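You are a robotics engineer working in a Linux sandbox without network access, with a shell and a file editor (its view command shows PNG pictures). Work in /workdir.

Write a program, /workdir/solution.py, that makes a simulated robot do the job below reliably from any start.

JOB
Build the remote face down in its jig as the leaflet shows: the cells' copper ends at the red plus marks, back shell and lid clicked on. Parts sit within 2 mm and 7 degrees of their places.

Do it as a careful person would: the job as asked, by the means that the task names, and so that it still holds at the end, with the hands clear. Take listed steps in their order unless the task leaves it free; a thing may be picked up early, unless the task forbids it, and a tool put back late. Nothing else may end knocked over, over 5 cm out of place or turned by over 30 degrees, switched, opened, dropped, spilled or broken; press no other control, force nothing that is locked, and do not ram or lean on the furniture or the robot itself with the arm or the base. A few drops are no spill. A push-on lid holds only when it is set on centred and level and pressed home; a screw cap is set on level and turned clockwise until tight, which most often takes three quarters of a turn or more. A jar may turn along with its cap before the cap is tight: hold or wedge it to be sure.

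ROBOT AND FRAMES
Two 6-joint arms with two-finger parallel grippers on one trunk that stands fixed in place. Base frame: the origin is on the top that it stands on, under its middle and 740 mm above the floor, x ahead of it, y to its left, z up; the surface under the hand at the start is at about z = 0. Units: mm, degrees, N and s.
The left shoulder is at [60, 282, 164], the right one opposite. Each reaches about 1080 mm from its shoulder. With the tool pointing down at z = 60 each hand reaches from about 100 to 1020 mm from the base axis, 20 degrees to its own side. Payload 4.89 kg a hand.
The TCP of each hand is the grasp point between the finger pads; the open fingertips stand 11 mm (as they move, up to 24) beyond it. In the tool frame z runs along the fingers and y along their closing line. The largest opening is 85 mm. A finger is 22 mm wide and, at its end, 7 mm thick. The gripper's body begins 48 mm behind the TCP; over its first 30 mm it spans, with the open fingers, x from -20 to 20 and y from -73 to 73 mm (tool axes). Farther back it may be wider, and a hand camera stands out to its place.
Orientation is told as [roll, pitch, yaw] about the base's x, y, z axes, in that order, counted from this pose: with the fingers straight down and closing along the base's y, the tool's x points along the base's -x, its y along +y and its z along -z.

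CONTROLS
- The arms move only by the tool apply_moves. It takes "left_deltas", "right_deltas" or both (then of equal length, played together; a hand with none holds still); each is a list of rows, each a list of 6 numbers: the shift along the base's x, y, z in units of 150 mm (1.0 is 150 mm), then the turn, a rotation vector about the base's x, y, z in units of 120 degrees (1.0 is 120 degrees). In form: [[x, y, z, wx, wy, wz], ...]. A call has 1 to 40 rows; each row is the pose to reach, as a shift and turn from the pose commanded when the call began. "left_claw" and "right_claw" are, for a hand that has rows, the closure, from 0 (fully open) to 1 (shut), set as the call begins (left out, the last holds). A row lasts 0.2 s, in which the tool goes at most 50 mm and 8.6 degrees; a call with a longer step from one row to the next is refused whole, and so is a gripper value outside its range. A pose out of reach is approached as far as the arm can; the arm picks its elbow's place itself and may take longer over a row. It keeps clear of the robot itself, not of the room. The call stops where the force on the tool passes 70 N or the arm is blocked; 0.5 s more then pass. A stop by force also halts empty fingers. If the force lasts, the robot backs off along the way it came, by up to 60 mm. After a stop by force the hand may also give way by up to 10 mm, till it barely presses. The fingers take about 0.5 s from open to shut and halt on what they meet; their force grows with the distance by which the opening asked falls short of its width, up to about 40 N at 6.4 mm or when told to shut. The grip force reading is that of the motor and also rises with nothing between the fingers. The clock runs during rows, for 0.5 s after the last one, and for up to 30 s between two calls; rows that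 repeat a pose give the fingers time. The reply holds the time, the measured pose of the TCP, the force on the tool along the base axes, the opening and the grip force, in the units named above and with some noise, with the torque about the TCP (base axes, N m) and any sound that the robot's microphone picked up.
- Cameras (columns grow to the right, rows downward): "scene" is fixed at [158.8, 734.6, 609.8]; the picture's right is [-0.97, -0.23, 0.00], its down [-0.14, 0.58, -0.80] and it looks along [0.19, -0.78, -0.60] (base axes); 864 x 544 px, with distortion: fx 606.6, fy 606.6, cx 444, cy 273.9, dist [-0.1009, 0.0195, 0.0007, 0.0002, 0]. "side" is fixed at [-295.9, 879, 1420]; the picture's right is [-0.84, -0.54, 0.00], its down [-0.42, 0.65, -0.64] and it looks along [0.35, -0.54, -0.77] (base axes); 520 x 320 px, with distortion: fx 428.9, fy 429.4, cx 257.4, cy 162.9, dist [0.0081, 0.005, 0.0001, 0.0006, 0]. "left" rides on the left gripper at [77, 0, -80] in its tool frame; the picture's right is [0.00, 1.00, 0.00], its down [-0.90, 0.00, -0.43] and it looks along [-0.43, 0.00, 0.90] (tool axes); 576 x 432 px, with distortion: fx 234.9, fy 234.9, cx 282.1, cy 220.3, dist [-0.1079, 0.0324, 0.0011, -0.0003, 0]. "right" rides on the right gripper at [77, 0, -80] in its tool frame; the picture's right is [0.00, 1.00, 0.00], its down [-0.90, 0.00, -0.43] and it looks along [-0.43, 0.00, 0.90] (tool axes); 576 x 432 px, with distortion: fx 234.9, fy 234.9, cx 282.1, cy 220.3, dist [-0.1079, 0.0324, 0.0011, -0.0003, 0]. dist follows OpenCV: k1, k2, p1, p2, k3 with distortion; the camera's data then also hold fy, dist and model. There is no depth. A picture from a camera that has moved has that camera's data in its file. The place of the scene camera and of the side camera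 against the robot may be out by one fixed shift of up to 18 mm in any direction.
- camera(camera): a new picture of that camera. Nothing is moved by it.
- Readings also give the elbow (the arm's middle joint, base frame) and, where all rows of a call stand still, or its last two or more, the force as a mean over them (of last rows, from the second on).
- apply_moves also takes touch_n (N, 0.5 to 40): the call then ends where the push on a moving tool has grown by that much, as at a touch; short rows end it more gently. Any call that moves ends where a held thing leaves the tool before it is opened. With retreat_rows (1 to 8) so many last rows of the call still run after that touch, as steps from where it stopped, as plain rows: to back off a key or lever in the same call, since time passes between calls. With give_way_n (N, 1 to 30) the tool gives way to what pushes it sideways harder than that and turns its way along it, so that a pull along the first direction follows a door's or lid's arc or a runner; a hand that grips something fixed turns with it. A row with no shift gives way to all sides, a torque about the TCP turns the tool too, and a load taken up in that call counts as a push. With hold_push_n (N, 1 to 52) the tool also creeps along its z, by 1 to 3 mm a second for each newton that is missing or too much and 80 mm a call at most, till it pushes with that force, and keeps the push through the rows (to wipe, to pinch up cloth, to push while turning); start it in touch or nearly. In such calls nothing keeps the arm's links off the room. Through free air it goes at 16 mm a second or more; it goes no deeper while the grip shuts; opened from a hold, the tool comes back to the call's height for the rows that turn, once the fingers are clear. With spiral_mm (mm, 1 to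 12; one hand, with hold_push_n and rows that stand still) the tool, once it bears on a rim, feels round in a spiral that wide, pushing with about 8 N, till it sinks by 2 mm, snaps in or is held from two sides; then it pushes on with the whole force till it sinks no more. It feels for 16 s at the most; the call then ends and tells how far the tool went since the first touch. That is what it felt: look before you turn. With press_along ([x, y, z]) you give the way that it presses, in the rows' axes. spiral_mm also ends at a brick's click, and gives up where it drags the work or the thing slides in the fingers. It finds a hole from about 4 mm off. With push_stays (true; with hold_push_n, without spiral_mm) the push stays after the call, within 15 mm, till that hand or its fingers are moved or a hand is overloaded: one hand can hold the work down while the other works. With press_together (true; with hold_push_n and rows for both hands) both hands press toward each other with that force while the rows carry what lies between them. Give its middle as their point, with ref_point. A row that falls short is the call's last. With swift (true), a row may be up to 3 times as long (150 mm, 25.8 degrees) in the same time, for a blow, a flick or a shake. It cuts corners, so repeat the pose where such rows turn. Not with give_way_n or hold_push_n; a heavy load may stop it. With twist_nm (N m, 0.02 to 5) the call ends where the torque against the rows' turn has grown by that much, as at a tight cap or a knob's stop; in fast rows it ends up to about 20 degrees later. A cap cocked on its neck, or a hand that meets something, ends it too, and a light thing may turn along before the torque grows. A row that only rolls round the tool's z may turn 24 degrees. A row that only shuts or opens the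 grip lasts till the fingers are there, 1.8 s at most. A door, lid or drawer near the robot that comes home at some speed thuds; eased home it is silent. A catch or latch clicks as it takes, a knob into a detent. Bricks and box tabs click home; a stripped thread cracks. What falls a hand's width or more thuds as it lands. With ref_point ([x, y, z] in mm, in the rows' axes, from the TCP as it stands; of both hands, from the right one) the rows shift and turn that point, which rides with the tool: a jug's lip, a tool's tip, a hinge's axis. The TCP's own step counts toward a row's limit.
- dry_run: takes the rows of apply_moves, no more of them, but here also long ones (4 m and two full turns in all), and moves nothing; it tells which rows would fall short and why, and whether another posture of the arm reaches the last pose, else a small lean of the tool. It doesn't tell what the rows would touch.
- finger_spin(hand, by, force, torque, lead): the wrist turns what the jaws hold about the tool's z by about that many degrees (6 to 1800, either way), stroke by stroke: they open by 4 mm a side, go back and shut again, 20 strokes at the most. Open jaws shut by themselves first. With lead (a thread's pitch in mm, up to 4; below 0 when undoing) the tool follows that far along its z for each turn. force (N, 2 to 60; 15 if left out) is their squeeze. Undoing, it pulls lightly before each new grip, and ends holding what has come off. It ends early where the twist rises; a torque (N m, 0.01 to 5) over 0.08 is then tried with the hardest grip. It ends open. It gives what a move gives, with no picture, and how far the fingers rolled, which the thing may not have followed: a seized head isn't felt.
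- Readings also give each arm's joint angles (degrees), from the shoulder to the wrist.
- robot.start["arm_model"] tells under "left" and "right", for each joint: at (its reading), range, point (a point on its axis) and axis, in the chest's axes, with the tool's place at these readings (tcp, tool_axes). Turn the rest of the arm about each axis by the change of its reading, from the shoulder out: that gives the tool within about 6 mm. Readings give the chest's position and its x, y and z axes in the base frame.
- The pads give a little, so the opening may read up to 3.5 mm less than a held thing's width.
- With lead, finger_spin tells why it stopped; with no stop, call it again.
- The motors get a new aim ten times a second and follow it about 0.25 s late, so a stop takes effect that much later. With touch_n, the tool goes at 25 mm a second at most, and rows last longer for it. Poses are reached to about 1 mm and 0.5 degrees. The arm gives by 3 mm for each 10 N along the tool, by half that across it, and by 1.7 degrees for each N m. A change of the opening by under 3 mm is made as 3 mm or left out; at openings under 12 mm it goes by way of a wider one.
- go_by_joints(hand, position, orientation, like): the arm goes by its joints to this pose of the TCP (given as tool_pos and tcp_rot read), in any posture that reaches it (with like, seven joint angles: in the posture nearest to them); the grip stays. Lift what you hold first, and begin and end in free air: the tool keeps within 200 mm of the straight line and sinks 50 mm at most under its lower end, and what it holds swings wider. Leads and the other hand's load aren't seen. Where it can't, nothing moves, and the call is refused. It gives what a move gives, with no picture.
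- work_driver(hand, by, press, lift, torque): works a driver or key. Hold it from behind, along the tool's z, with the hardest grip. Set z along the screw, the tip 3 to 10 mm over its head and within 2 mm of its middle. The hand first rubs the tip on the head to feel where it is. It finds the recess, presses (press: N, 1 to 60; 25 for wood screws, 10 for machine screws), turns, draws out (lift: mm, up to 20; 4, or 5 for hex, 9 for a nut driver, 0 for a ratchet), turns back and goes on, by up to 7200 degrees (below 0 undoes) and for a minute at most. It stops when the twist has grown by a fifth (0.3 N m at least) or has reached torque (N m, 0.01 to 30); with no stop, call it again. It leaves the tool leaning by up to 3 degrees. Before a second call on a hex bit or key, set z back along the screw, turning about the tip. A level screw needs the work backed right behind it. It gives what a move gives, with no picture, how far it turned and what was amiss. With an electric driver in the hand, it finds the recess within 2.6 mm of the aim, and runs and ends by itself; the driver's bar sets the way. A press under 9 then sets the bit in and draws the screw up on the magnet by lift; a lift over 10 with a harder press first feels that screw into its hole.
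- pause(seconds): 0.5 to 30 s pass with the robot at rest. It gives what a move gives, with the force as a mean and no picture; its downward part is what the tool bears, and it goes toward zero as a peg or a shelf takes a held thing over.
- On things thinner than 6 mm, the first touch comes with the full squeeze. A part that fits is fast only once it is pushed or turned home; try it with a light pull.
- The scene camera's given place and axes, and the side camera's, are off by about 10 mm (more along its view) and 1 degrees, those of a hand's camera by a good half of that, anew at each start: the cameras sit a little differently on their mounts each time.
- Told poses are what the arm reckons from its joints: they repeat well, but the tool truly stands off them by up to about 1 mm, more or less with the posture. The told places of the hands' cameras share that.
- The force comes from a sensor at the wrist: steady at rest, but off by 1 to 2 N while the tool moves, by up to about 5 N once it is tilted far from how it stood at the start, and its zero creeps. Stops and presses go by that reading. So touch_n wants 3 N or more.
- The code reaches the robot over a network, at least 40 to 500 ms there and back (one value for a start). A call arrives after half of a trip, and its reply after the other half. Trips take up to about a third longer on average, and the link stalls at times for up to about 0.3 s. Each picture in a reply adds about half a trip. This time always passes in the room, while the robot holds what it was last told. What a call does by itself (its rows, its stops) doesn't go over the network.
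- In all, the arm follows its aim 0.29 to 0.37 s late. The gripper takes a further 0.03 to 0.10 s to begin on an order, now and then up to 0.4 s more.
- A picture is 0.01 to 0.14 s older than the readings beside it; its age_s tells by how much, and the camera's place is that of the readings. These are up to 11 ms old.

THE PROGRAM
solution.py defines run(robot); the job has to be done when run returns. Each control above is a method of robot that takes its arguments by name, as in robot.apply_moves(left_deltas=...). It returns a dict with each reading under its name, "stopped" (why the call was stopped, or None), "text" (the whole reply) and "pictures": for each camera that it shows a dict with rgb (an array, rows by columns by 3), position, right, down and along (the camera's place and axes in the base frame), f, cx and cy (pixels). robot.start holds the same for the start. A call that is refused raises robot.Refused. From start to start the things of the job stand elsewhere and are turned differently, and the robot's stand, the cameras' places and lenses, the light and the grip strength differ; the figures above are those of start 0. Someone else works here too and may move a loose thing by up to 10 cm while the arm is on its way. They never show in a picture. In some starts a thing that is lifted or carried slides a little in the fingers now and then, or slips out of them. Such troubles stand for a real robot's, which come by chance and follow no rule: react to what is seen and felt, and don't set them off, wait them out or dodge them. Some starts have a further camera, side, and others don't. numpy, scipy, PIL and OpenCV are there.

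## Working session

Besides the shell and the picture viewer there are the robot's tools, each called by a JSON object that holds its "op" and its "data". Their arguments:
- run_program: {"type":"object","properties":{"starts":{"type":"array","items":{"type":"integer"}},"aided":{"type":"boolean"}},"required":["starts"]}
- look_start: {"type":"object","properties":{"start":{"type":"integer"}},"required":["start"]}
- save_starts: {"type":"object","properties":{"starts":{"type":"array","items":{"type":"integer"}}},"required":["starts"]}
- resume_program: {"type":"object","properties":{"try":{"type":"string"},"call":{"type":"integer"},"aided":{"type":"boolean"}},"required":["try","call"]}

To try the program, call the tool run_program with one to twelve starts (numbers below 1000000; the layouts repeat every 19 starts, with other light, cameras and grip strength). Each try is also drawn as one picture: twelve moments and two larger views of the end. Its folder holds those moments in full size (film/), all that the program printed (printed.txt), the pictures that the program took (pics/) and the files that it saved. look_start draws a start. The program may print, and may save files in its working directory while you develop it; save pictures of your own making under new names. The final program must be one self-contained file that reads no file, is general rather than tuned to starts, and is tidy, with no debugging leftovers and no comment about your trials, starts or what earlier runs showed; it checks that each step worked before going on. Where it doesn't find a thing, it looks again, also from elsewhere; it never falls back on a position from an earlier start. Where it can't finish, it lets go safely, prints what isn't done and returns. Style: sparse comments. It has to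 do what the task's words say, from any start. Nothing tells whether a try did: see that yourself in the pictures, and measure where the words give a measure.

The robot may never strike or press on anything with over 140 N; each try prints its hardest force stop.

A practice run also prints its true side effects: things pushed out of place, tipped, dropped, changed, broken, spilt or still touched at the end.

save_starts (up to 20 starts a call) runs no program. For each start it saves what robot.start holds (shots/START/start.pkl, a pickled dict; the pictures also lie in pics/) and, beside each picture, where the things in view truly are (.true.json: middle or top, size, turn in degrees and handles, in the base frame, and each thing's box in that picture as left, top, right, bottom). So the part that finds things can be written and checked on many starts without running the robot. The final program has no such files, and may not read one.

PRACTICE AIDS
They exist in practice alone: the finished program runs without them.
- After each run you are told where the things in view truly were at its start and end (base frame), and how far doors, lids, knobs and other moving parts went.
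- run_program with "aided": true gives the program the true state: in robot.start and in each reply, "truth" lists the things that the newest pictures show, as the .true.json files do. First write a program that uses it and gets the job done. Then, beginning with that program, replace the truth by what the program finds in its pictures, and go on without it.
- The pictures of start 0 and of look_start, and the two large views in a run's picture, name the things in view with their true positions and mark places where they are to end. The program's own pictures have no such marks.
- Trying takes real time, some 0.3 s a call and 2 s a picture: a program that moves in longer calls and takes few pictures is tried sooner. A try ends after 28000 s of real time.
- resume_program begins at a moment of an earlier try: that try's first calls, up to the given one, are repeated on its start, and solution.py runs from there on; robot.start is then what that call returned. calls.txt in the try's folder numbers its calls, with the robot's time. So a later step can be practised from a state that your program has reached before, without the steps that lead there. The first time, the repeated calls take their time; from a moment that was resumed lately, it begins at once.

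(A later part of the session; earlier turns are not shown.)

```bash
cd /workdir; ls; ls src dev runs | head -150; wc -l src/*; cat src/p5*
```

```text
__pycache__
build.sh
dev
pics
runs
shots
solution.py
src
start0
tmp
dev:
XL.pkl
aid.py
ba.py
back.pkl
bench.py
chk.py
dv.py
e1.py
e2.py
e3.py
e4.py
e5.py
final.py
geo0.py
jig.pkl
jig2.pkl
ld.py
lg.sh
lib0.py
m_back.py
m_jig.py
mkb.py
mock.py
mon.sh
res.py
sh.py
st.py
sub.py
sum.sh
sv.py
t1.py
t10.py
t11.py
t12.py
t13.py
t14.py
t15.py
t16.py
t17.py
t18.py
t19.py
t2.py
t20.py
t21.py
t22.py
t23.py
t24.py
t25.py
t26.py
t27.py
t28.py
t29.py
t3.py
t30.py
t31.py
t32.py
t33.py
t34.py
t35.py
t36.py
t37.py
t38.py
t39.py
t4.py
t40.py
t41.py
t42.py
t43.py
t44.py
t45.py
t5.py
t6.py
t7.py
t8.py
t9.py
tr.sh
unused.py
vw.py
x1.py
x2.py
x3.py
x4.py
x5.py
x6.py
x7.py
x8.py

runs:
003_start0
004_start0
005_start0
006_start0
007_start0
008_start12
008_start18
008_start3
008_start9
009_start0
009_start7
010_start0
011_start0
011_start10
011_start13
011_start7
012_start7
013_start12
013_start9
014_start0
014_start1
014_start12
014_start14
014_start16
014_start18
014_start2
014_start3
014_start4
014_start5
014_start8
014_start9
015_start12
015_start14
015_start16
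015_start2
015_start8
015_start9
016_start19
016_start20
016_start22
016_start23
016_start24
016_start25
016_start26
016_start29
016_start30
016_start32
016_start34
016_start36
017_start19
017_start20
017_start22
017_start23
017_start24
017_start25
017_start26
017_start29
018_start0
019_start0
020_start22
020_start28
  153 src/p1_geometry.py
  246 src/p2_models.py
  427 src/p3_vision.py
  313 src/p4_motion.py
  681 src/p5_task.py
 1820 total


# ---------------------------------------------------------------- the job

def note(*words):
    pass


PUT, HAND_OVER, TURN_OVER, DRAG = 'put', 'hand over', 'turn over', 'drag'


class Grip:
    """A tool pose in a part's frame, the part's width there, and how far under it the jaws are told to shut."""

    def __init__(self, tips, width, squeeze, cost, use):
        self.tool = backed(tips, tip_reach(width))
        self.width, self.squeeze, self.cost, self.use = width, squeeze, cost, use
        self.on_table = use in (HAND_OVER, TURN_OVER)

    def squared(self, held):
        """A part's pose in the tool's frame once the jaws have centred it and turned it their way."""
        return twist(untwist(held @ self.tool) * [1, 0, 1, 0, 1, 0]) @ inv(self.tool)


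def top_grips(tips, width, squeeze=7.0, sidestep=0.0, cost=0.0, use=PUT):
    """Upright grips and, for places that the arm can't reach upright, leaning ones."""
    grips = []
    for flip, lean in itertools.product((0, 180), (0, 15, -15, 26, -26, 36)):
        rise = abs(np.tan(np.radians(lean))) * (PAD_HALF - sidestep)
        leaning = tips @ pose(yaw=flip) @ tool_at(sidestep * np.sign(lean), 0, rise, 0, lean)
        grips.append(Grip(leaning, width, squeeze, cost + 40 * abs(lean), use))
    return grips


def pokes(step, T):
    """Ways to set the shut fingertips on top of a part, however it lies."""
    x, y, _ = apply(T, [step.press_x or step.model.middle[0], 0, step.model.middle[2]])
    top = apply(T, step.model.corners)[:, 2].max()
    return [grip for yaw in (0, 45, 90, 135) for grip in top_grips(inv(T) @ pose(x, y, top, yaw), 0.0, sidestep=8, use=DRAG)]


def end_grips(model):
    """Grips on the ends of a thin part that lies flat; they leave its upper half free."""
    return [Grip(pose(-up * model.high[0], 0, 4.5 - PAD_HALF, pitch=90 * up) @ tool_at(0, 0, 0, 90 + 90 * up),
                 2 * model.high[1], 4.0, 0, HAND_OVER) for up in (1, -1)]


def turning_grips(model):
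    """Grips on an end of a part that lies upside down; the more they lean, the farther it can be turned."""
    grips = []
    for quarter, lean in itertools.product(range(4), (-30, -15, 0)):
        length, width = model.high[quarter % 2], 2 * model.high[1 - quarter % 2]
        corner = pose(z=model.high[2]) @ UPSIDE_DOWN @ pose(yaw=90 * quarter) @ tool_at(-0.75 * length, 0, lean / 30, 0, lean)
        grips.append(Grip(corner @ pose(-PAD_HALF), width, 5.0, 30 * (30 + lean + width - 2 * model.high[:2].min()), TURN_OVER))
    return grips


class Step:
    """A part's seat in the jig and its grips.

    Counted from the seat, the part meets its guides at the height `entry` and is within them under `inside`.
    With a lead it comes down that far beside its seat, to pass the window.
    """

    def __init__(self, model, seat, grips, entry, inside, press_x=0.0, lead=0.0, clicks=False):
        self.model, self.seat, self.grips = model, seat, grips
        self.entry, self.inside, self.press_x, self.lead, self.clicks = entry, inside, press_x, lead, clicks


CELL_GRIPS = top_grips(pose(z=-2.3), 10.5, sidestep=8)
STEPS = [
    Step(DISPLAY, pose(45, 0, 11), top_grips(pose(), 34, 4) + top_grips(pose(yaw=90), 36, 4, cost=400), 3.0, 1.0),
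    Step(BUTTON, pose(9, 0, 11),
         top_grips(pose(-4, 0, -0.6), 28, 4) + top_grips(pose(0, 0, -0.6, 90), 13, 4, cost=700), 4.0, 2.0, -4),
    Step(MAT, pose(-31.2, 0, 11), top_grips(pose(z=-1), 38, 4) + top_grips(pose(0, 0, -1, 90), 50, 4, cost=400), 3.0, 1.0),
    Step(WINDOW, pose(74, 0, 11), top_grips(pose(0, 0, 6, 90), 4.6) + end_grips(WINDOW), 5.0, 3.0),
    Step(BOARD, pose(-1, 0, 16.1),
         [grip for yaw in (0, 45, 90, 135) for grip in top_grips(pose(3, 0, 3.2, yaw), 12, cost=3 * yaw)], 3.9, 1.2, 3),
    Step(BACK, pose(0, 0, 16), top_grips(pose(5, 0, 5), 50.4), 6.5, 2.3, 5, lead=1.8, clicks=True),
    Step(PLATE, pose(-68.05, 0, 21), top_grips(pose(0, 0, 4.8, 90), 3) + end_grips(PLATE), 5.7, 2.6),
    Step(CELL, pose(-44, 9.5, 26.25), CELL_GRIPS, 9.5, 7.5),
    Step(CELL, pose(-44, -9.5, 26.25, 180), CELL_GRIPS, 9.5, 7.5),
    Step(LID, pose(-46.4, 0, 24.3),
         top_grips(pose(z=3), 50.2) + top_grips(pose(0, 0, 5.5, 90), 60, cost=900), 4.0, 2.6, clicks=True),
]
NUDGES = [(0, 0), (0.8, 0), (-0.8, 0), (0, 0.8), (0, -0.8)]
PLUS_MARK = [(8 + x, y, -5.2) for x, y in 1.5 * compass(4)]
ATTEMPTS, PATIENCE = 20, 800.0
SEATED = 1.3
OPEN_TABLE = np.array([405.0, 0, 0])
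DRAG_LENGTH = 45.0
TURNING_LEAN = 80.0
WRIST_SAG = 1.3

# Where the camera is held over the bench, on the hand's own side: x, y, height and yaw.
OVERVIEWS = [(320, 260, 350, 0), (320, 120, 330, 0), (320, 200, 300, -60)]
SWEEP = [(330, y, 230, -90) for y in (0, 150, 300, 440)] + [(330, 400, 350, -90)]
CLOSE_SWEEP = [(x, y, 190, yaw) for x, yaw in ((230, -45), (370, -125), (530, -90)) for y in range(-40, 600, 125)]


class Job:
    def __init__(self, robot):
        self.link = Link(robot)
        self.room = Room([self.link.base(name) for name in ('left', 'right')], self.things)
        self.left, self.right = (Hand(self.link, self.room, name) for name in ('left', 'right'))
        self.left.other, self.right.other = self.right, self.left
        self.hand = None
        self.jig = {}
        self.places = {}
        self.stands = []
        self.disturbed = False
        self.misses = []
        self.setbacks = []
        self.placed = []

    def use(self, hand):
        if hand is not self.hand:
            hand.other.travel(hand.other.rest, FULL_OPENING)
            self.hand = hand

    def look(self, tag):
        return self.hand.look()

    def work(self):
        """The jig and the parts in it, each with its pose in the jig."""
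        return [(JIG, pose())] + [(step.model, step.seat) for step in self.placed]

    def screens(self):
        return [(model, self.jig[self.hand] @ at) for model, at in self.work()]

    def things(self):
        """What a carried part has to pass over, as boxes with their frames."""
        waiting = [step.model.footprint(self.places[step]) for step in STEPS[len(self.placed) + 1:] if step in self.places]
        return [(model.boxes, T) for model, T in self.screens()] + waiting

    # ---- getting to know the bench

    def survey(self):
        for hand in (self.left, self.right):
            hand.move(shifted(hand.tool, z=max(0.0, 340 - hand.tool[2, 3])), 40)
            hand.move(tool_at(380, 250 * hand.side, 340), 40)
        views = []
        for hand in (self.right, self.left):
            self.use(hand)
            self.calibrate()
            views += self.sweep(SWEEP)
        self.room.leaflet, self.room.leaflet_boxes = find_leaflet(views), LEAFLET.boxes
        note('room', self.room.leaflet, self.room.left, self.room.right, self.room.front)
        for step in sorted(STEPS, key=lambda step: (step.model in (WINDOW, PLATE), -np.prod(step.model.high - step.model.low))):
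            self.spot(step, views)
        self.stands = [(np.array([[-70, 70, -70, 70, 0, STANDS_Z]]), pose(*T[:2, 3])) for T in self.places.values() if T[2, 3] > 10]

    def sweep(self, lookouts):
        hand, views = self.hand, []
        for x, y, height, yaw in lookouts:
            goal = hand.looking_at(np.array([x, y * hand.side, 0]), height, yaw * hand.side)
            route = hand.route(goal, opening=FULL_OPENING)
            if hand.reaches(FULL_OPENING, route):
                hand.follow(route, FULL_OPENING)
                views.append(self.look('low'))
                if height > 300:
                    self.room.widen(views[-1])
        return views

    def calibrate(self):
        """Finds the jig, and from three views of it how the camera sits on the hand."""
        hand = self.hand
        for lookout in OVERVIEWS:
            score, jig = max(map(find_jig, self.sweep([lookout])), key=first, default=(0, None))
            note('overview', score, jig)
            if score < RECOGNISED:
                continue
            views = []
            for yaw, lean, distance in ((0, CAMERA_LEAN, 175), (70 * hand.side, 0, 165), (-70 * hand.side, 0, 165)):
                hand.travel(hand.looking_at(jig[:3, 3] * [1, 1, 0], distance, yaw, lean))
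                views.append(self.look('calib'))
            scores, poses = zip(*map(find_jig, views))
            note('close', np.array(scores), *poses)
            if min(scores) > RECOGNISED and max(turn_between(T, poses[0]) for T in poses) < 10:
                self.jig[hand], quality = fit_mount(hand, views, poses)
                note('calib', hand.name, self.jig[hand], quality, untwist(inv(NOMINAL_MOUNT) @ hand.mount))
                if quality > 0.4:
                    return
                hand.mount = NOMINAL_MOUNT
        raise Stuck('the jig was not found')

    # ---- finding a part

    def doubts(self, step):
        return ([(model, T, 2.0 if model is step.model else 0.2) for model, T in self.screens()]
                + [(other.model, T, 2.0 if other.model is step.model else 0.8) for other, T in self.places.items() if other is not step]
                + [(step.model, T, 0.25) for T in self.misses])

    def spot(self, step, views):
        """Looks for the part in these views and notes its place."""
        score, T, view = recognise(step.model, views, self.doubts(step))
        note('spot', step.model.name, score, T)
        if score > RECOGNISED - 0.1:
            others = [other for other in views if other is not view and other.shows(step.model, T)]
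            self.places[step] = settle_on(step.model, T, [view] + others[:2])[1]
            note('at', self.places[step], len(others))
        return step in self.places

    def find(self, step, near=None):
        """Looks round the place where the part was, and then all over the bench."""
        if near is not None:
            x, y = near[:2, 3]
            if y * self.hand.side < -150:
                self.use(self.hand.other)
            x, y = np.clip(x, 300, 400), min(y * self.hand.side, 480)
            if self.spot(step, self.sweep([(x, y - 100, 230, -90), (x, y, 230, -90)])):
                return
        for lookouts in (SWEEP, CLOSE_SWEEP):
            for hand in (self.hand, self.hand.other):
                self.use(hand)
                if self.spot(step, self.sweep(lookouts)):
                    return
        self.misses = []
        raise Lost('it is nowhere to be seen')

    def locate(self, step, views):
        """Updates the part's place from close views; returns those views that show it there."""
        model, before = step.model, self.places.pop(step)
        score, T, _ = recognise(model, views[-1:], self.doubts(step), [before])
        note('seen', score, T)
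        if score < RECOGNISED - 0.3:
            self.misses.append(before)
            self.find(step, before)
            return []
        score, T = settle_on(model, T, views[-1:], self.screens())
        if len(views) > 1:
            pair = [views[-1], max(views[:-1], key=lambda view: norm((view.camera - views[-1].camera)[:3, 3]))]
            joint, U = max(settle_on(model, T, pair, self.screens(), self.disturbed),
                           settle_on(model, before, pair, self.screens()), key=first)
            note('joint', joint, score)
            T, views = (U, views) if joint > max(score - 0.25, RECOGNISED - 0.1) else (T, views[-1:])
        if model.lies_flat(T):
            ways = (T, model.half_turned(T, 'roll'))
            T = min(ways, key=lambda U: turn_between(U, before) + 360 * cramped(U, views[0]))
        self.places[step] = T
        note('part', T, len(views))
        return views

    # ---- taking a part

    def meeting_pose(self, hand):
        return tool_at(375, 20 * hand.side, 90, -90 * hand.side, -45)

    def off_seat(self, step, T):
        """How far the part is from its seat, and by how much it is turned from it."""
        seat = self.jig[self.hand] @ step.seat
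        return norm(T[:2, 3] - seat[:2, 3]), min(turn_between(T @ same, seat) for same in step.model.symmetries)

    def failures(self, T):
        """The hands and widths of the grips that have failed on the part at this place."""
        return [(hand, grip.width) for hand, grip, place in self.setbacks if norm(place[:2, 3] - T[:2, 3]) < 10]

    def options(self, step, T):
        """Yields the ways to take the part or, where that keeps failing, to drag it."""
        failures = self.failures(T)
        widths = [width for _, width in failures]
        distance, turn = self.off_seat(step, T)
        reluctance = -500 if distance < 2.5 and turn < 8 and not failures else 2200 - 900 * np.count_nonzero(widths)
        grips = turning_grips(step.model) if step.model.posture(T) == OVERTURNED else step.grips
        ways = [(grip, T @ same) for grip in grips for same in step.model.symmetries] + [(grip, T) for grip in pokes(step, T)]
        for hand, (grip, U) in itertools.product((self.left, self.right), ways):
            take, seat = U @ grip.tool, self.jig[hand] @ step.seat
            if take[2, 2] > -0.6:
                continue
            put = {PUT: seat @ grip.tool, HAND_OVER: self.meeting_pose(hand)}.get(grip.use, take)
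            room = min(hand.clearance(shifted(V, z=z), grip.width + 14, hand.other.rest) for V in (take, put) for z in (0, 40))
            if room > 0 and self.obstruction(inv(self.jig[hand]) @ take, grip.width) < self.slack(step.model, U, grip):
                cost = (grip.cost + 200 * (hand is not self.hand) + 20 * max(0, 15 - room) + 2 * turn_between(U, seat)
< truncated lines 442-541 >
...ion)
        self.places[step] = self.landing(step.model, motion @ T)

    def landing(self, model, T):
        """Where a part that is let go at T is to be expected."""
        U = model.grounded(T)
        points = np.vstack([model.corners, model.edges[:, :3]])
        return shifted(U, z=self.lift_over_work(apply(inv(self.jig[self.hand]) @ U, points)))

    def bare_spots(self):
        """Places on the open table, the freest first."""
        taken = np.array([T[:3, 3] for _, T in self.things() + self.stands])
        spots = [OPEN_TABLE + [x, y, 0] for x in (0, 30) for y in range(-90, 91, 30)]
        return sorted(spots, key=lambda spot: 0.5 * spot[0] - norm(taken - spot).min())

    def set_down(self, hand):
        """Puts what the hand holds on bare table; returns the part's pose."""
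        model, held = hand.load
        tool = tool_at(0, 0, 0, split_turn(hand.tool)[0]) if hand.grip.on_table else hand.tool
        goal = shifted(tool, *self.bare_spots()[0] - apply(tool @ held, model.middle))
        hand.travel(hand.raised(goal))
        hand.feel(shifted(goal, z=-4), 5)
        T = hand.tool @ held
        hand.release()
        return T

    def turning_poses(self):
        """Poses with the tool nearly level and as low as it can be, the best first."""
        hand, poses = self.hand, []
        for (rank, spot), yaw in itertools.product(enumerate(self.bare_spots()), range(-180, 180, 15)):
            T = tool_at(*spot, yaw, TURNING_LEAN)
            points = hand.underside(T)
            T = shifted(T, z=2 + max(-points[:, 2].min(), lift_over(points, self.things() + self.stands, 5)))
            room = min(hand.clearance(T), hand.clearance(hand.raised(T)))
            if room > 0:
                poses.append((T[2, 3] + 0.5 * rank + 0.3 * max(0, 20 - room), T))
        return [T for _, T in sorted(poses, key=first)]

    def turn_over(self, step):
        """Swings the held part up past the vertical and lets it tip onto its right side."""
        hand, (model, held) = self.hand, self.hand.load
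        for T in self.turning_poses()[:12]:
            route = hand.route(shifted(T, z=12))
            if hand.reaches(FULL_OPENING, route, [T]):
                hand.follow(route)
                hand.feel(T, 8)
                note('turning', T @ DOWN, hand.tool @ held)
                hand.play([hand.tool] * 5, hand.grip.width + 12)
                hand.load = None
                self.places[step] = model.grounded(pose(*apply(T @ held, model.middle), yaw_of(T @ pose(pitch=70) @ held)))
                return hand.move(shifted(hand.tool, z=40), 10)
        self.places[step] = self.set_down(hand)
        raise Stuck('there is no room to turn it over')

    def close_on(self, model, T):
        """Shuts the fingers on the part; tells whether they have it."""
        hand, grip = self.hand, self.hand.grip
        hand.open_to(max(0.0, grip.width - grip.squeeze))
        note('grip', untwist(inv(T @ grip.tool) @ hand.tool), hand.opening, hand.read('finger_force'), hand.read('ft_force'))
        hand.load = (model, grip.squared(inv(hand.tool) @ T)) if hand.holding else None
        return hand.holding

    def watch_load(self, view):
        """Notes how the part has slid in the fingers; of the plate too little shows for that."""
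        model, held = self.hand.load
        if not self.hand.holding:
            raise Stuck('it slipped out of the fingers')
        if model is not PLATE:
            self.hand.load = model, track(model, held, view)
        note('held', untwist(self.hand.load[1] @ inv(held)), self.hand.opening)

    def hand_over(self, step):
        """The other hand takes the part by its top."""
        giver, taker, model = self.hand, self.hand.other, step.model
        giver.travel(self.meeting_pose(giver))
        self.watch_load(self.look('offered'))
        giver_tool = self.jig[taker] @ inv(self.jig[giver]) @ giver.tool
        T = giver_tool @ giver.load[1] @ pose(z=-WRIST_SAG)
        grip = max((g for g in step.grips if not g.cost and g.use == PUT), key=lambda g: -(T @ g.tool)[0, 0])
        self.hand, views = taker, []
        taker.travel(backed(T @ grip.tool, 110), grip.width + 16)
        for distance, roll in ((40, 45), (16, 0)):
            taker.move(backed(T @ grip.tool, distance) @ pose(yaw=roll * taker.side))
            views.append(self.look('taking'))
        T, _ = fit_edges(model, T, views, [1.5, 1.5, 0.01, 2, 2, 2], [(finger_model(giver.opening), giver_tool)], T)
        note('offered', untwist(inv(giver_tool @ giver.load[1]) @ T), _)
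        taker.grip = grip
        for depth in (0.0, 2.3):
            taker.move(backed(T @ grip.tool, 9), opening=grip.width + 12)
            taker.feel(backed(T @ grip.tool, -0.7 - depth), 5, opening=grip.width + 6)
            if self.close_on(model, T @ pose(z=-depth)):
                break
        else:
            raise Stuck('the other hand did not get it')
        giver.open_to(giver.opening + 8)
        giver.load = None
        taker.move(backed(taker.tool, 40), 8)
        giver.move(backed(giver.tool, 80))
        giver.travel(giver.rest, FULL_OPENING)
        self.watch_load(self.look('lifted'))

    # ---- putting it in

    def see_jig(self, view):
        hand = self.hand
        model, at = next((item for item in self.work() if item[0] is BACK), (JIG, pose()))
        screens = [screen for screen in self.screens() if screen[0] is not model] + [(hand.load[0], hand.tool @ hand.load[1])]
        T, _ = fit_edges(model, self.jig[hand] @ at, [view], [0.7, 0.7, 0.3, 0.1, 0.1, 0.3], screens)
        note('jig', untwist(inv(self.jig[hand]) @ T @ inv(at)), _)
        return T @ inv(at)

    def read_mark(self, step):
        """Turns a cell's seat so that its copper end comes to the plus mark."""
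        view = self.look('marks')

        def redness(seat):
            return view.sample(view.likeness('red', 0.7), self.jig[self.hand] @ seat, PLUS_MARK).mean()
        note('marks', redness(step.seat), redness(CELL.half_turned(step.seat, 'yaw')))
        step.seat = max((step.seat, CELL.half_turned(step.seat, 'yaw')), key=redness)

    def lift_over_work(self, points):
        """How far the points, told in the jig's frame, have to be raised to clear the work."""
        return lift_over(points, [(model.boxes, at) for model, at in self.work()])

    def obstruction(self, tool, width):
        """The same for the fingers at a tool pose."""
        if norm(tool[:2, 3]) > 170:
            return 0.0
        soles = [(x, side * (width / 2 + y), tip_reach(width) - rise) for side in (1, -1)
                 for half, thick, rise in ((PAD_HALF, PAD_THICK, 0), (8, 13.5, 4.5))
                 for x in np.linspace(-half, half, 12) for y in np.arange(0.5, thick + 2, 1.0)]
        return self.lift_over_work(apply(tool, soles))

    def put(self, step):
        """Lowers the part into its guides and lets go; one that won't go in is set down to be taken afresh."""
        hand = self.hand

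        def tool(jig, height, x=0.0, y=0.0):
            return jig @ shifted(step.seat, x, y, height) @ inv(hand.load[1])

        def caught():
            note('down', let_go, untwist(inv(jig @ step.seat) @ hand.tool @ hand.load[1]), hand.read('ft_force'))
            return (inv(jig @ step.seat) @ hand.tool @ hand.load[1])[2, 3] > max(let_go + 1.1, step.inside)
        for x, y in NUDGES:
            hand.travel(tool(self.jig[hand], max(step.entry, self.obstruction(tool(pose(), 0), hand.grip.width)) + 7))
            view = self.look('over')
            self.watch_load(view)
            jig = self.see_jig(view)
            let_go = self.obstruction(tool(pose(), 0), hand.grip.width)
            hand.move(tool(jig, max(step.entry, let_go) + 2.5, x + step.lead, y))
            if step.lead and not hand.feel(tool(jig, step.entry - 1.7, x + step.lead, y), 5, 1.5):
                hand.feel(tool(jig, step.entry - 1.7, x, y), 5, 1.5)
            hand.feel(tool(jig, let_go - 0.7 * (let_go == 0), x, y), 7, 1.5)
            if caught():
                hand.joggle((1.0, 1.8), 3.5)
            if not caught():
                hand.release()
                self.places[step] = jig @ step.seat
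                return
        self.places[step] = self.set_down(hand)
        raise Stuck('it does not go in')

    def fingertips(self, step, T, height):
        """The pose of the shut fingers over the part's top."""
        return tool_at(*apply(T, [step.press_x, 0, step.model.high[2]]) + [0, 0, tip_reach(0) + height], split_turn(self.hand.tool)[0])

    def press(self, step, force):
        """Presses on the part; tells how far it then stands proud of its seat."""
        hand, seat = self.hand, self.jig[self.hand] @ step.seat
        hand.move(self.fingertips(step, seat, 7), opening=0)
        touched = hand.feel(self.fingertips(step, seat, -2 - 0.4 * force), force, 2)
        note('press', force, touched, hand.tool[2, 3] - self.fingertips(step, seat, 0)[2, 3], hand.read('ft_force'))
        return hand.tool[2, 3] - self.fingertips(step, seat, 0)[2, 3] if touched else -np.inf

    def clicked(self, step):
        return step.clicks and self.link.clicks > 0

    def finish(self, step):
        """Presses the part home, and checks by touch, sound and sight that it sits as it should."""
        hand, seat = self.hand, self.jig[self.hand] @ step.seat
        hand.move(self.fingertips(step, seat, 13))
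        height = self.press(step, 8)
        if height >= SEATED and not step.clicks:
            height = self.press(step, 8)
        if step.clicks and -2 < height < 3:
            for force in (25, 40):
                if not self.clicked(step):
                    height = self.press(step, force)
            if not self.clicked(step):
                hand.play([hand.tool] * 25, hold_push_n=50)
                note('held push', hand.tool[2, 3] - self.fingertips(step, seat, 0)[2, 3], hand.read('ft_force'))
                hand.play([shifted(hand.tool, z=15)] * 2)
        hand.move(self.fingertips(step, seat, 13))
        hand.move(hand.raised(hand.tool), opening=FULL_OPENING)
        _, quality = fit_edges(step.model, seat, [self.look('pressed')], [1, 1, 0.5, 1, 1, 2], self.screens())
        note('pressed', untwist(inv(seat) @ _), quality)
        if self.clicked(step) or -1.7 < height < (0.8 if step.clicks else SEATED) and quality > 0.22:
            return
        if step.model is PLATE and height > 0 and hand.grip.use == PUT:
            # The bright plate can't be made out against the bay, so it is fetched back by touch.
            self.pick(PLATE, shifted(seat, z=1.4), hand.grip)
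            self.places[step] = self.set_down(hand)
        raise Stuck('it does not sit in its place')

    def back_off(self, step):
        """Brings the hands clear after a mishap."""
        hand = self.hand
        if hand.other.load:
            self.hand = hand.other
            hand.load = None
            hand.open_to(hand.opening + 6)
            hand.move(backed(hand.tool, 60), 8)
            hand.travel(hand.rest, FULL_OPENING)
            hand = self.hand
        if hand.load and (self.clicked(step) or not hand.holding):
            self.places[step] = self.landing(step.model, hand.tool @ hand.load[1])
            hand.load = None
        if not hand.load:
            hand.open_to(min(FULL_OPENING, hand.opening + 4))
        hand.play(hand.between(hand.tool, hand.raised(hand.tool), 8))

    def attempt(self, step):
        """One go at a step; tells whether the part is in."""
        model = step.model
        if not self.hand.load:
            grip, T, views = self.examine(step)
            if grip.use == DRAG:
                return self.shove(step, T, grip, views)
            if grip.use == HAND_OVER and cramped(T, views[0]):
                raise Stuck('something is in the way of the fingers')
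            self.pick(model, T, grip)
            self.hand.move(self.hand.raised(self.hand.tool), 8)
            self.watch_load(self.look('lifted'))
        if self.hand.grip.use == TURN_OVER:
            self.turn_over(step)
            return False
        if self.hand.grip.use == HAND_OVER:
            self.hand_over(step)
        self.put(step)
        self.finish(step)
        return True

    def shove(self, step, T, grip, views):
        """Drags the part onto its seat if that is near, or else into the open; tells whether it is in."""
        distance, turn = self.off_seat(step, T)
        if distance > 25 or turn > 45 or len(self.failures(T)) > 3:
            self.drag_clear(step, T, grip, views)
            self.setbacks.append((self.hand, grip, T))
            return False
        seat = self.jig[self.hand] @ step.seat
        U = min((T @ same for same in step.model.symmetries), key=lambda U: turn_between(U, seat))
        self.drag(step.model, T, grip, levelled(seat) @ inv(levelled(U)))
        self.places[step] = seat
        self.finish(step)
        return True

    def assemble(self, step):
        self.misses, self.setbacks, self.link.clicks = [], [], 0
        reason, began = None, self.link.readings['time']
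        for attempt in range(ATTEMPTS):
            self.disturbed = attempt > 0
            try:
                if reason:
                    self.back_off(step)
                if self.clicked(step) or self.attempt(step):
                    return
            except MISHAPS as trouble:
                note('TROUBLE', trouble)
                self.look('trouble')
                if step in self.places and self.hand.grip:
                    self.setbacks.append((self.hand, self.hand.grip, self.places[step]))
                reason, before = trouble, reason
                if isinstance(reason, Lost) and isinstance(before, Lost) or self.link.readings['time'] > began + PATIENCE:
                    break
        raise Stuck(f'{step.model.name}: {reason}')

    def build(self):
        for step in STEPS[len(self.placed):]:
            note('==', step.model.name)
            if step.model is CELL:
                self.read_mark(step)
            self.assemble(step)
            self.placed.append(step)
            self.places.pop(step, None)

    def withdraw(self):
        """Sets down what a hand still holds and takes the hands away."""
        for hand in (self.left, self.right):
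            if hand.load:
                with contextlib.suppress(Stuck):
                    self.set_down(hand)
        for hand in (self.left, self.right):
            hand.travel(hand.rest)

    def run(self):
        try:
            self.survey()
            self.build()
        except MISHAPS as trouble:
            note('GAVE UP', trouble)
            print(f'Not done ({trouble}):', ', '.join(step.model.name for step in STEPS[len(self.placed):]))
        try:
            self.withdraw()
        except Stuck as trouble:
            print(f'The hands could not be taken away: {trouble}')


def run(robot):
    Job(robot).run()
```

```bash
cd /workdir; cat src/p4*
```

```text
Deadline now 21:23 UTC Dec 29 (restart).


# ---------------------------------------------------------------- arms

SHOULDER_Z, UPPER_ARM, FOREARM, WRIST_LENGTH, WRIST_OFFSET = 164.0, 425.0, 392.0, 242.0, 134.0
ROW_SHIFT, ROW_TURN = 40.0, 8.0
TRAVEL_Z, STANDS_Z, CARRY_GAP = 47.0, 28.0, 6.0
DETOURS = [(0, 0, 0), (70, 0, 0), (-70, 0, 0), (150, 0, 0), (-150, 0, 0), (0, 100, 0), (0, -100, 0),
           (0, 0, 150), (70, 0, 200), (-100, 0, 200)]


def tool_at(x, y, z, yaw=0.0, lean=0.0):
    """A tool pose; a positive lean swings the fingers toward the camera's side."""
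    return pose(x, y, z, yaw, lean) @ DOWN


def split_turn(T):
    """A tool's turn about the vertical, and the tilt (rotation vector) that remains."""
    upright = T @ DOWN
    yaw = yaw_of(upright)
    return yaw, untwist(pose(yaw=-yaw) @ upright)[3:]


def chain(a, b, radius, n):
    return np.c_[np.linspace(a, b, n), np.full(n, radius)]


def gap_between(balls, others):
    return (norm(balls[:, None, :3] - others[:, :3]) - balls[:, None, 3] - others[:, 3]).min()


def backed(T, distance):
    """A tool pose drawn back along its own axis."""
    return T @ pose(z=-distance)


MAST = np.vstack([chain((0, 0, 20), (0, 0, 100), 60, 3), chain((0, 0, 130), (0, 0, 700), -2, 30),
                  chain((-60, 0, 130), (-60, 0, 1000), 20, 30)])


class Link:
    """Passes calls to the robot and keeps its newest readings."""

    def __init__(self, robot):
        self.robot = robot
        self.readings = dict(robot.start)
        self.clicks = 0

    def base(self, name):
        return np.array(self.readings['arm_model'][name]['point'][0][:2])

    def call(self, control, **arguments):
        try:
            reply = getattr(self.robot, control)(**arguments)
        except self.robot.Refused as refusal:
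            raise Stuck(f'{control} was refused: {refusal}')
        self.readings.update(reply)
        self.clicks += 'snap' in str(reply.get('heard'))
        return reply


class Room:
    """What the arms must keep clear of. Until it has been seen, they stay close to their bases."""

    def __init__(self, bases, things=list):
        self.bases, self.things = bases, things
        self.left, self.right, self.front = 500.0, -520.0, 600.0
        self.leaflet, self.leaflet_boxes = pose(525, yaw=-90), LEAFLET.boxes * [3, 3, 1, 1, 1, 1]

    def widen(self, view):
        x, y, _ = table_points(view).T
        if len(x) > 500:
            self.left, self.right = max(self.left, np.sort(y)[-5]), min(self.right, np.sort(y)[5])
            self.front = max(self.front, np.sort(x)[-5])

    def holds(self, points):
        x, y = points[:, 0], points[:, 1]
        off_bases = np.minimum(*(norm(points[:, :2] - base) for base in self.bases)) > 85
        return off_bases & (x > 20) & (x < self.front - 10) & (y > self.right + 10) & (y < self.left - 10)

    def clearance(self, balls):
        p, radius = balls[:, :3], balls[:, 3]
        leaflet = distance_to(apply(inv(self.leaflet), p), self.leaflet_boxes)
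        return (np.minimum.reduce([p[:, 1] - self.right, self.front - p[:, 0], leaflet]) - radius).min()


class Hand:
    def __init__(self, link, room, name):
        self.link, self.room, self.name = link, room, name
        self.side = 1 if name == 'left' else -1
        self.base = link.base(name)
        self.plinth = chain((*self.base, 0), (*self.base, 80), 92, 3)
        self.mount = NOMINAL_MOUNT.copy()
        self.other = None
        self.grip = None
        self.load = None
        self.rest = pose(*self.base, 0, -62 * self.side) @ tool_at(235, -WRIST_OFFSET * self.side, 700)

    def read(self, what):
        return np.array(self.link.readings[f'{self.name}_{what}'], float)

    @property
    def tool(self):
        roll, pitch, yaw = self.read('tcp_rot')
        return pose(*self.read('tool_pos'), yaw, pitch, roll) @ DOWN

    @property
    def opening(self):
        return float(self.read('gripper_width'))

    @property
    def holding(self):
        return abs(self.opening - self.grip.width) < 1.6

    def heading(self, T):
        d = T[:2, 3] - WRIST_LENGTH * T[:2, 2] - self.base
        return np.degrees(np.arctan2(d[1], d[0]) + self.side * np.arcsin(min(1.0, WRIST_OFFSET / norm(d))))

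    def wrist_turn(self, T):
        return wrap(split_turn(T)[0] - self.heading(T))

    def arm_balls(self, T):
        """Balls (x, y, z, radius) that cover the arm with its tool at T, or None out of reach."""
        h = np.radians(self.heading(T))
        ahead, inward = np.array([np.cos(h), np.sin(h), 0]), self.side * np.array([np.sin(h), -np.cos(h), 0])
        shoulder = np.r_[self.base, SHOULDER_Z]
        wrist = T[:3, 3] - WRIST_LENGTH * T[:3, 2]
        link = self.side * np.cross(inward, T[:3, 2])
        knuckle = wrist - 100 * link / norm(link)
        out, up = (knuckle - shoulder) @ ahead, knuckle[2] - SHOULDER_Z
        span = np.hypot(out, up)
        roll = np.degrees(np.arctan2(link @ T[:3, 1], -link @ T[:3, 0]))
        if span > UPPER_ARM + FOREARM - 6 or norm(wrist[:2] - self.base) < 226 or abs(roll) > 170 or norm(link) < 0.55:
            return None
        lift = np.arctan2(out, up) - np.arccos((UPPER_ARM ** 2 + span ** 2 - FOREARM ** 2) / (2 * UPPER_ARM * span))
        elbow = shoulder + UPPER_ARM * (np.sin(lift) * ahead + [0, 0, np.cos(lift)])
        end = knuckle - WRIST_OFFSET * inward
        return np.vstack([chain(shoulder - [0, 0, 140], shoulder + [0, 0, 20], 62, 4),
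                          chain(shoulder, shoulder + 155 * inward, 60, 4),
                          chain(shoulder + 138 * inward, elbow + 138 * inward, 50, 8),
                          chain(elbow + 25 * inward, elbow + 147 * inward, 58, 3), chain(elbow, end, 42, 8),
                          chain(end - 15 * inward, knuckle, 42, 4), chain(knuckle, wrist, 42, 3),
                          chain(wrist - 20 * T[:3, 2], T[:3, 3] - 80 * T[:3, 2], 42, 5)])

    def hand_balls(self, T, opening):
        y, tip = opening / 2, tip_reach(opening)
        balls = [(77, 0, -92, 32), (45, 0, -105, 30)]
        for s in (1, -1):
            balls += [(0, s * (y + 4), tip - 8, 13), (0, s * (y + 8), tip - 28, 16), (0, s * (y + 14), tip - 48, 22),
                      (0, s * (y / 2 + 28), -50, 24)]
        if self.load:
            model, held = self.load
            balls += [(*p, 3) for p in apply(held, model.corners)]
        balls = np.array(balls, float)
        return np.c_[apply(T, balls[:, :3]), balls[:, 3]]

    def clearance(self, T, opening=None, other_at=None):
        """Room to spare with the tool at T; below zero where the pose can't be taken."""
        arm = self.arm_balls(T)
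        if arm is None:
            return -np.inf
        hand = self.hand_balls(T, self.opening if opening is None else opening)
        other = self.other.arm_balls(self.other.tool if other_at is None else other_at)
        body = np.vstack([MAST, self.other.plinth] + ([] if other is None else [other + [0, 0, 0, 9]]))
        balls = np.vstack([arm, hand])
        overhead = np.vstack([arm[8:-5], hand[:2]])
        return min(self.room.clearance(balls), gap_between(balls, body), (overhead[:, 2] - overhead[:, 3]).min() - 25,
                   gap_between(np.vstack([arm[-8:], hand]), np.vstack([self.plinth, arm[:16] + [0, 0, 0, 9]])))

    def between(self, A, B, step=ROW_SHIFT, turn=ROW_TURN, detour=(0, 0, 0)):
        """Poses from A to B; the wrist turns the way that keeps it off its stop."""
        (yaw_a, tilt_a), (yaw_b, tilt_b) = split_turn(A), split_turn(B)
        way, swing = B[:3, 3] - A[:3, 3], wrap(yaw_b - yaw_a)
        if norm(way[:2]) > 30 or abs(swing) > 10:
            swing = self.heading(B) + self.wrist_turn(B) - self.heading(A) - self.wrist_turn(A)
        t = np.linspace(0, 1, 101)[:, None]
        curve = A[:3, 3] + t * way + np.sin(np.pi * t) * detour
        speed = 100 * norm(np.diff(curve, axis=0)).max()
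        n = int(np.ceil(max(speed / step, np.hypot(swing, norm(tilt_b - tilt_a)) / turn, 1)))
        return [pose(*(A[:3, 3] + t * way + np.sin(np.pi * t) * np.array(detour)), yaw_a + t * swing)
                @ twist(np.r_[0, 0, 0, tilt_a + t * (tilt_b - tilt_a)]) @ DOWN for t in np.arange(1, n + 1) / n]

    def underside(self, T):
        """Points of the gripper and its load that may come near the bench."""
        model, held = self.load
        points = [lattice(box, 60) for box in gripper_boxes(self.grip.width)] + [lattice([-42, 42, -42, 42, -280, -150], 45)]
        return apply(T, np.vstack(points + [apply(held, model.hull)]))

    def lift(self, T):
        """How far T has to be raised to pass over what lies on the bench. A load is kept low, so that it can't fall far."""
        if not self.load:
            return max(0.0, TRAVEL_Z - apply(T, patch(-PAD_HALF, PAD_HALF, -20, 20, tip_reach(0), 2, 2))[:, 2].min())
        points = self.underside(T) - [0, 0, CARRY_GAP]
        return max(STANDS_Z - points[:, 2].min(), lift_over(points, self.room.things(), 12))

    def raised(self, T):
        return shifted(T, z=self.lift(T))

    def ways_across(self, A, B):
        """Yields paths from A to B; a load goes beside the work rather than along over it."""
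        ways = (self.between(A, B, ROW_SHIFT * (0.6 if self.load else 1), detour=detour) for detour in DETOURS)
        if self.load and norm(B[:2, 3] - A[:2, 3]) > 100:
            things = self.room.things()
            beside = self.between(A, B, 0.7 * ROW_SHIFT, detour=np.r_[(B - A)[:2, 3] / 4 + [70, 0], 0])

            def exposure(way):
                return sum(lift_over((T @ self.load[1])[None, :3, 3] * [1, 1, 0], things, 10) > 0 for T in way)
            ways = itertools.chain(sorted([next(ways), beside], key=exposure), ways)
        for way in ways:
            lifts = ndimage.maximum_filter1d([self.lift(T) for T in [A] + way], 3)
            yield [shifted(T, z=z) for T, z in zip([A] + way, lifts)]

    def route(self, goal, start=None, other_at=None, opening=None):
        """Poses that lead up, across and down to the goal, or None where every way is blocked."""
        start = self.tool if start is None else start
        A, B = self.raised(start), self.raised(goal)
        ends = min(self.clearance(T, opening, other_at) for T in (A, B))
        best, most = None, min(0.0, self.clearance(A, opening, other_at) - 1)
        for across in self.ways_across(A, B):
            room = min(self.clearance(T, opening, other_at) for T in across[1:])
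            if room > most:
                best, most = across, room
            if room >= min(25, ends - 3):
                break
        if best is None:
            return None
        up = self.between(start, best[0], 15) if best[0][2, 3] > start[2, 3] + 0.5 else []
        down = self.between(best[-1], goal, 15) if best[-1][2, 3] > goal[2, 3] + 0.01 else []
        return up + best[1:] + down

    @staticmethod
    def rows(start, poses):
        rows, turn = [], np.zeros(3)
        for T in poses:
            short = untwist(T @ inv(start))[3:]
            turn = min((short, short * (1 - 360 / max(norm(short), 1e-6))), key=lambda way: norm(way - turn))
            rows.append([*((T[:3, 3] - start[:3, 3]) / 150), *(turn / 120)])
        return rows

    def reaches(self, opening, *routes):
        """Asks the robot whether the arm gets along these routes; wide open fingers may be what hinders it."""
        if not all(routes):
            return False
        poses = [T for route in routes for T in route[::-max(1, len(route) // 8)][::-1]]
        if 'every row is in reach' in self.link.call('dry_run', **{self.name + '_deltas': self.rows(self.tool, poses)})['text']:
            return True
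        if self.opening < opening + 8:
            return False
        self.open_to(opening)
        return self.reaches(FULL_OPENING, *routes)

    def play(self, poses, opening=None, **options):
        """Runs through the poses; returns why it was stopped, or None."""
        if opening is not None:
            options[self.name + '_claw'] = float(np.clip(1 - opening / FULL_OPENING, 0, 1))
        start = self.tool
        while poses:
            n = next((i for i, T in enumerate(poses[:40]) if turn_between(start, T) > 170), 40)
            stopped = self.link.call('apply_moves', **{self.name + '_deltas': self.rows(start, poses[:n])}, **options)['stopped']
            if stopped:
                return stopped
            start, poses = poses[:n][-1], poses[n:]
        return None

    def follow(self, poses, opening=None):
        stopped = self.play(poses + poses[-1:], opening)
        if stopped:
            raise Stuck(stopped)
        if norm(self.tool[:3, 3] - poses[-1][:3, 3]) > 6:
            raise Stuck(f'the {self.name} arm fell short')

    def move(self, goal, step=15.0, opening=None):
        self.follow(self.between(self.tool, goal, step), opening)

    def travel(self, goal, opening=None):
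        start = self.tool
        near = norm(goal[:2, 3] - start[:2, 3]) < 8 and turn_between(goal, start) < 15
        poses = self.between(start, goal, 15) if near else self.route(goal, opening=opening)
        if poses is None:
            raise Stuck(f'the {self.name} arm has no free way')
        self.follow(poses, opening)

    def gently(self, poses, opening=None, **limits):
        """Runs through the poses; tells whether a touch has ended that."""
        stopped = self.play(poses, opening, **limits)
        if stopped and 'as much as was asked' not in stopped:
            raise Stuck(stopped)
        return bool(stopped)

    def feel(self, goal, force, step=3.0, opening=None):
        return self.gently(self.between(self.tool, goal, step) + [goal], opening, touch_n=force)

    def joggle(self, radii, force, lead=(), **limits):
        """Bears down lightly and moves in small circles, so that a caught part drops into its guides."""
        middle = lead[-1] if lead else self.tool
        circles = [shifted(middle, *radius * way) for radius in radii for way in compass(10)]
        self.gently([*lead, *circles, *[middle] * 4], hold_push_n=force, press_along=[0, 0, -1], **limits)

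    def open_to(self, opening):
        self.play([self.tool] * 2, opening)

    def release(self):
        self.open_to(self.grip.width + 3)
        self.load = None
        self.move(shifted(self.tool, z=12), 5)

    def look(self):
        return View(self.link.call('camera', camera=self.name)['pictures'][self.name], self)

    def looking_at(self, target, distance, yaw=0.0, lean=CAMERA_LEAN):
        """The tool pose that has the target on the camera's axis."""
        T = tool_at(0, 0, 0, yaw, lean)
        return shifted(T, *(target - apply(T @ self.mount, [0, 0, distance])))
```

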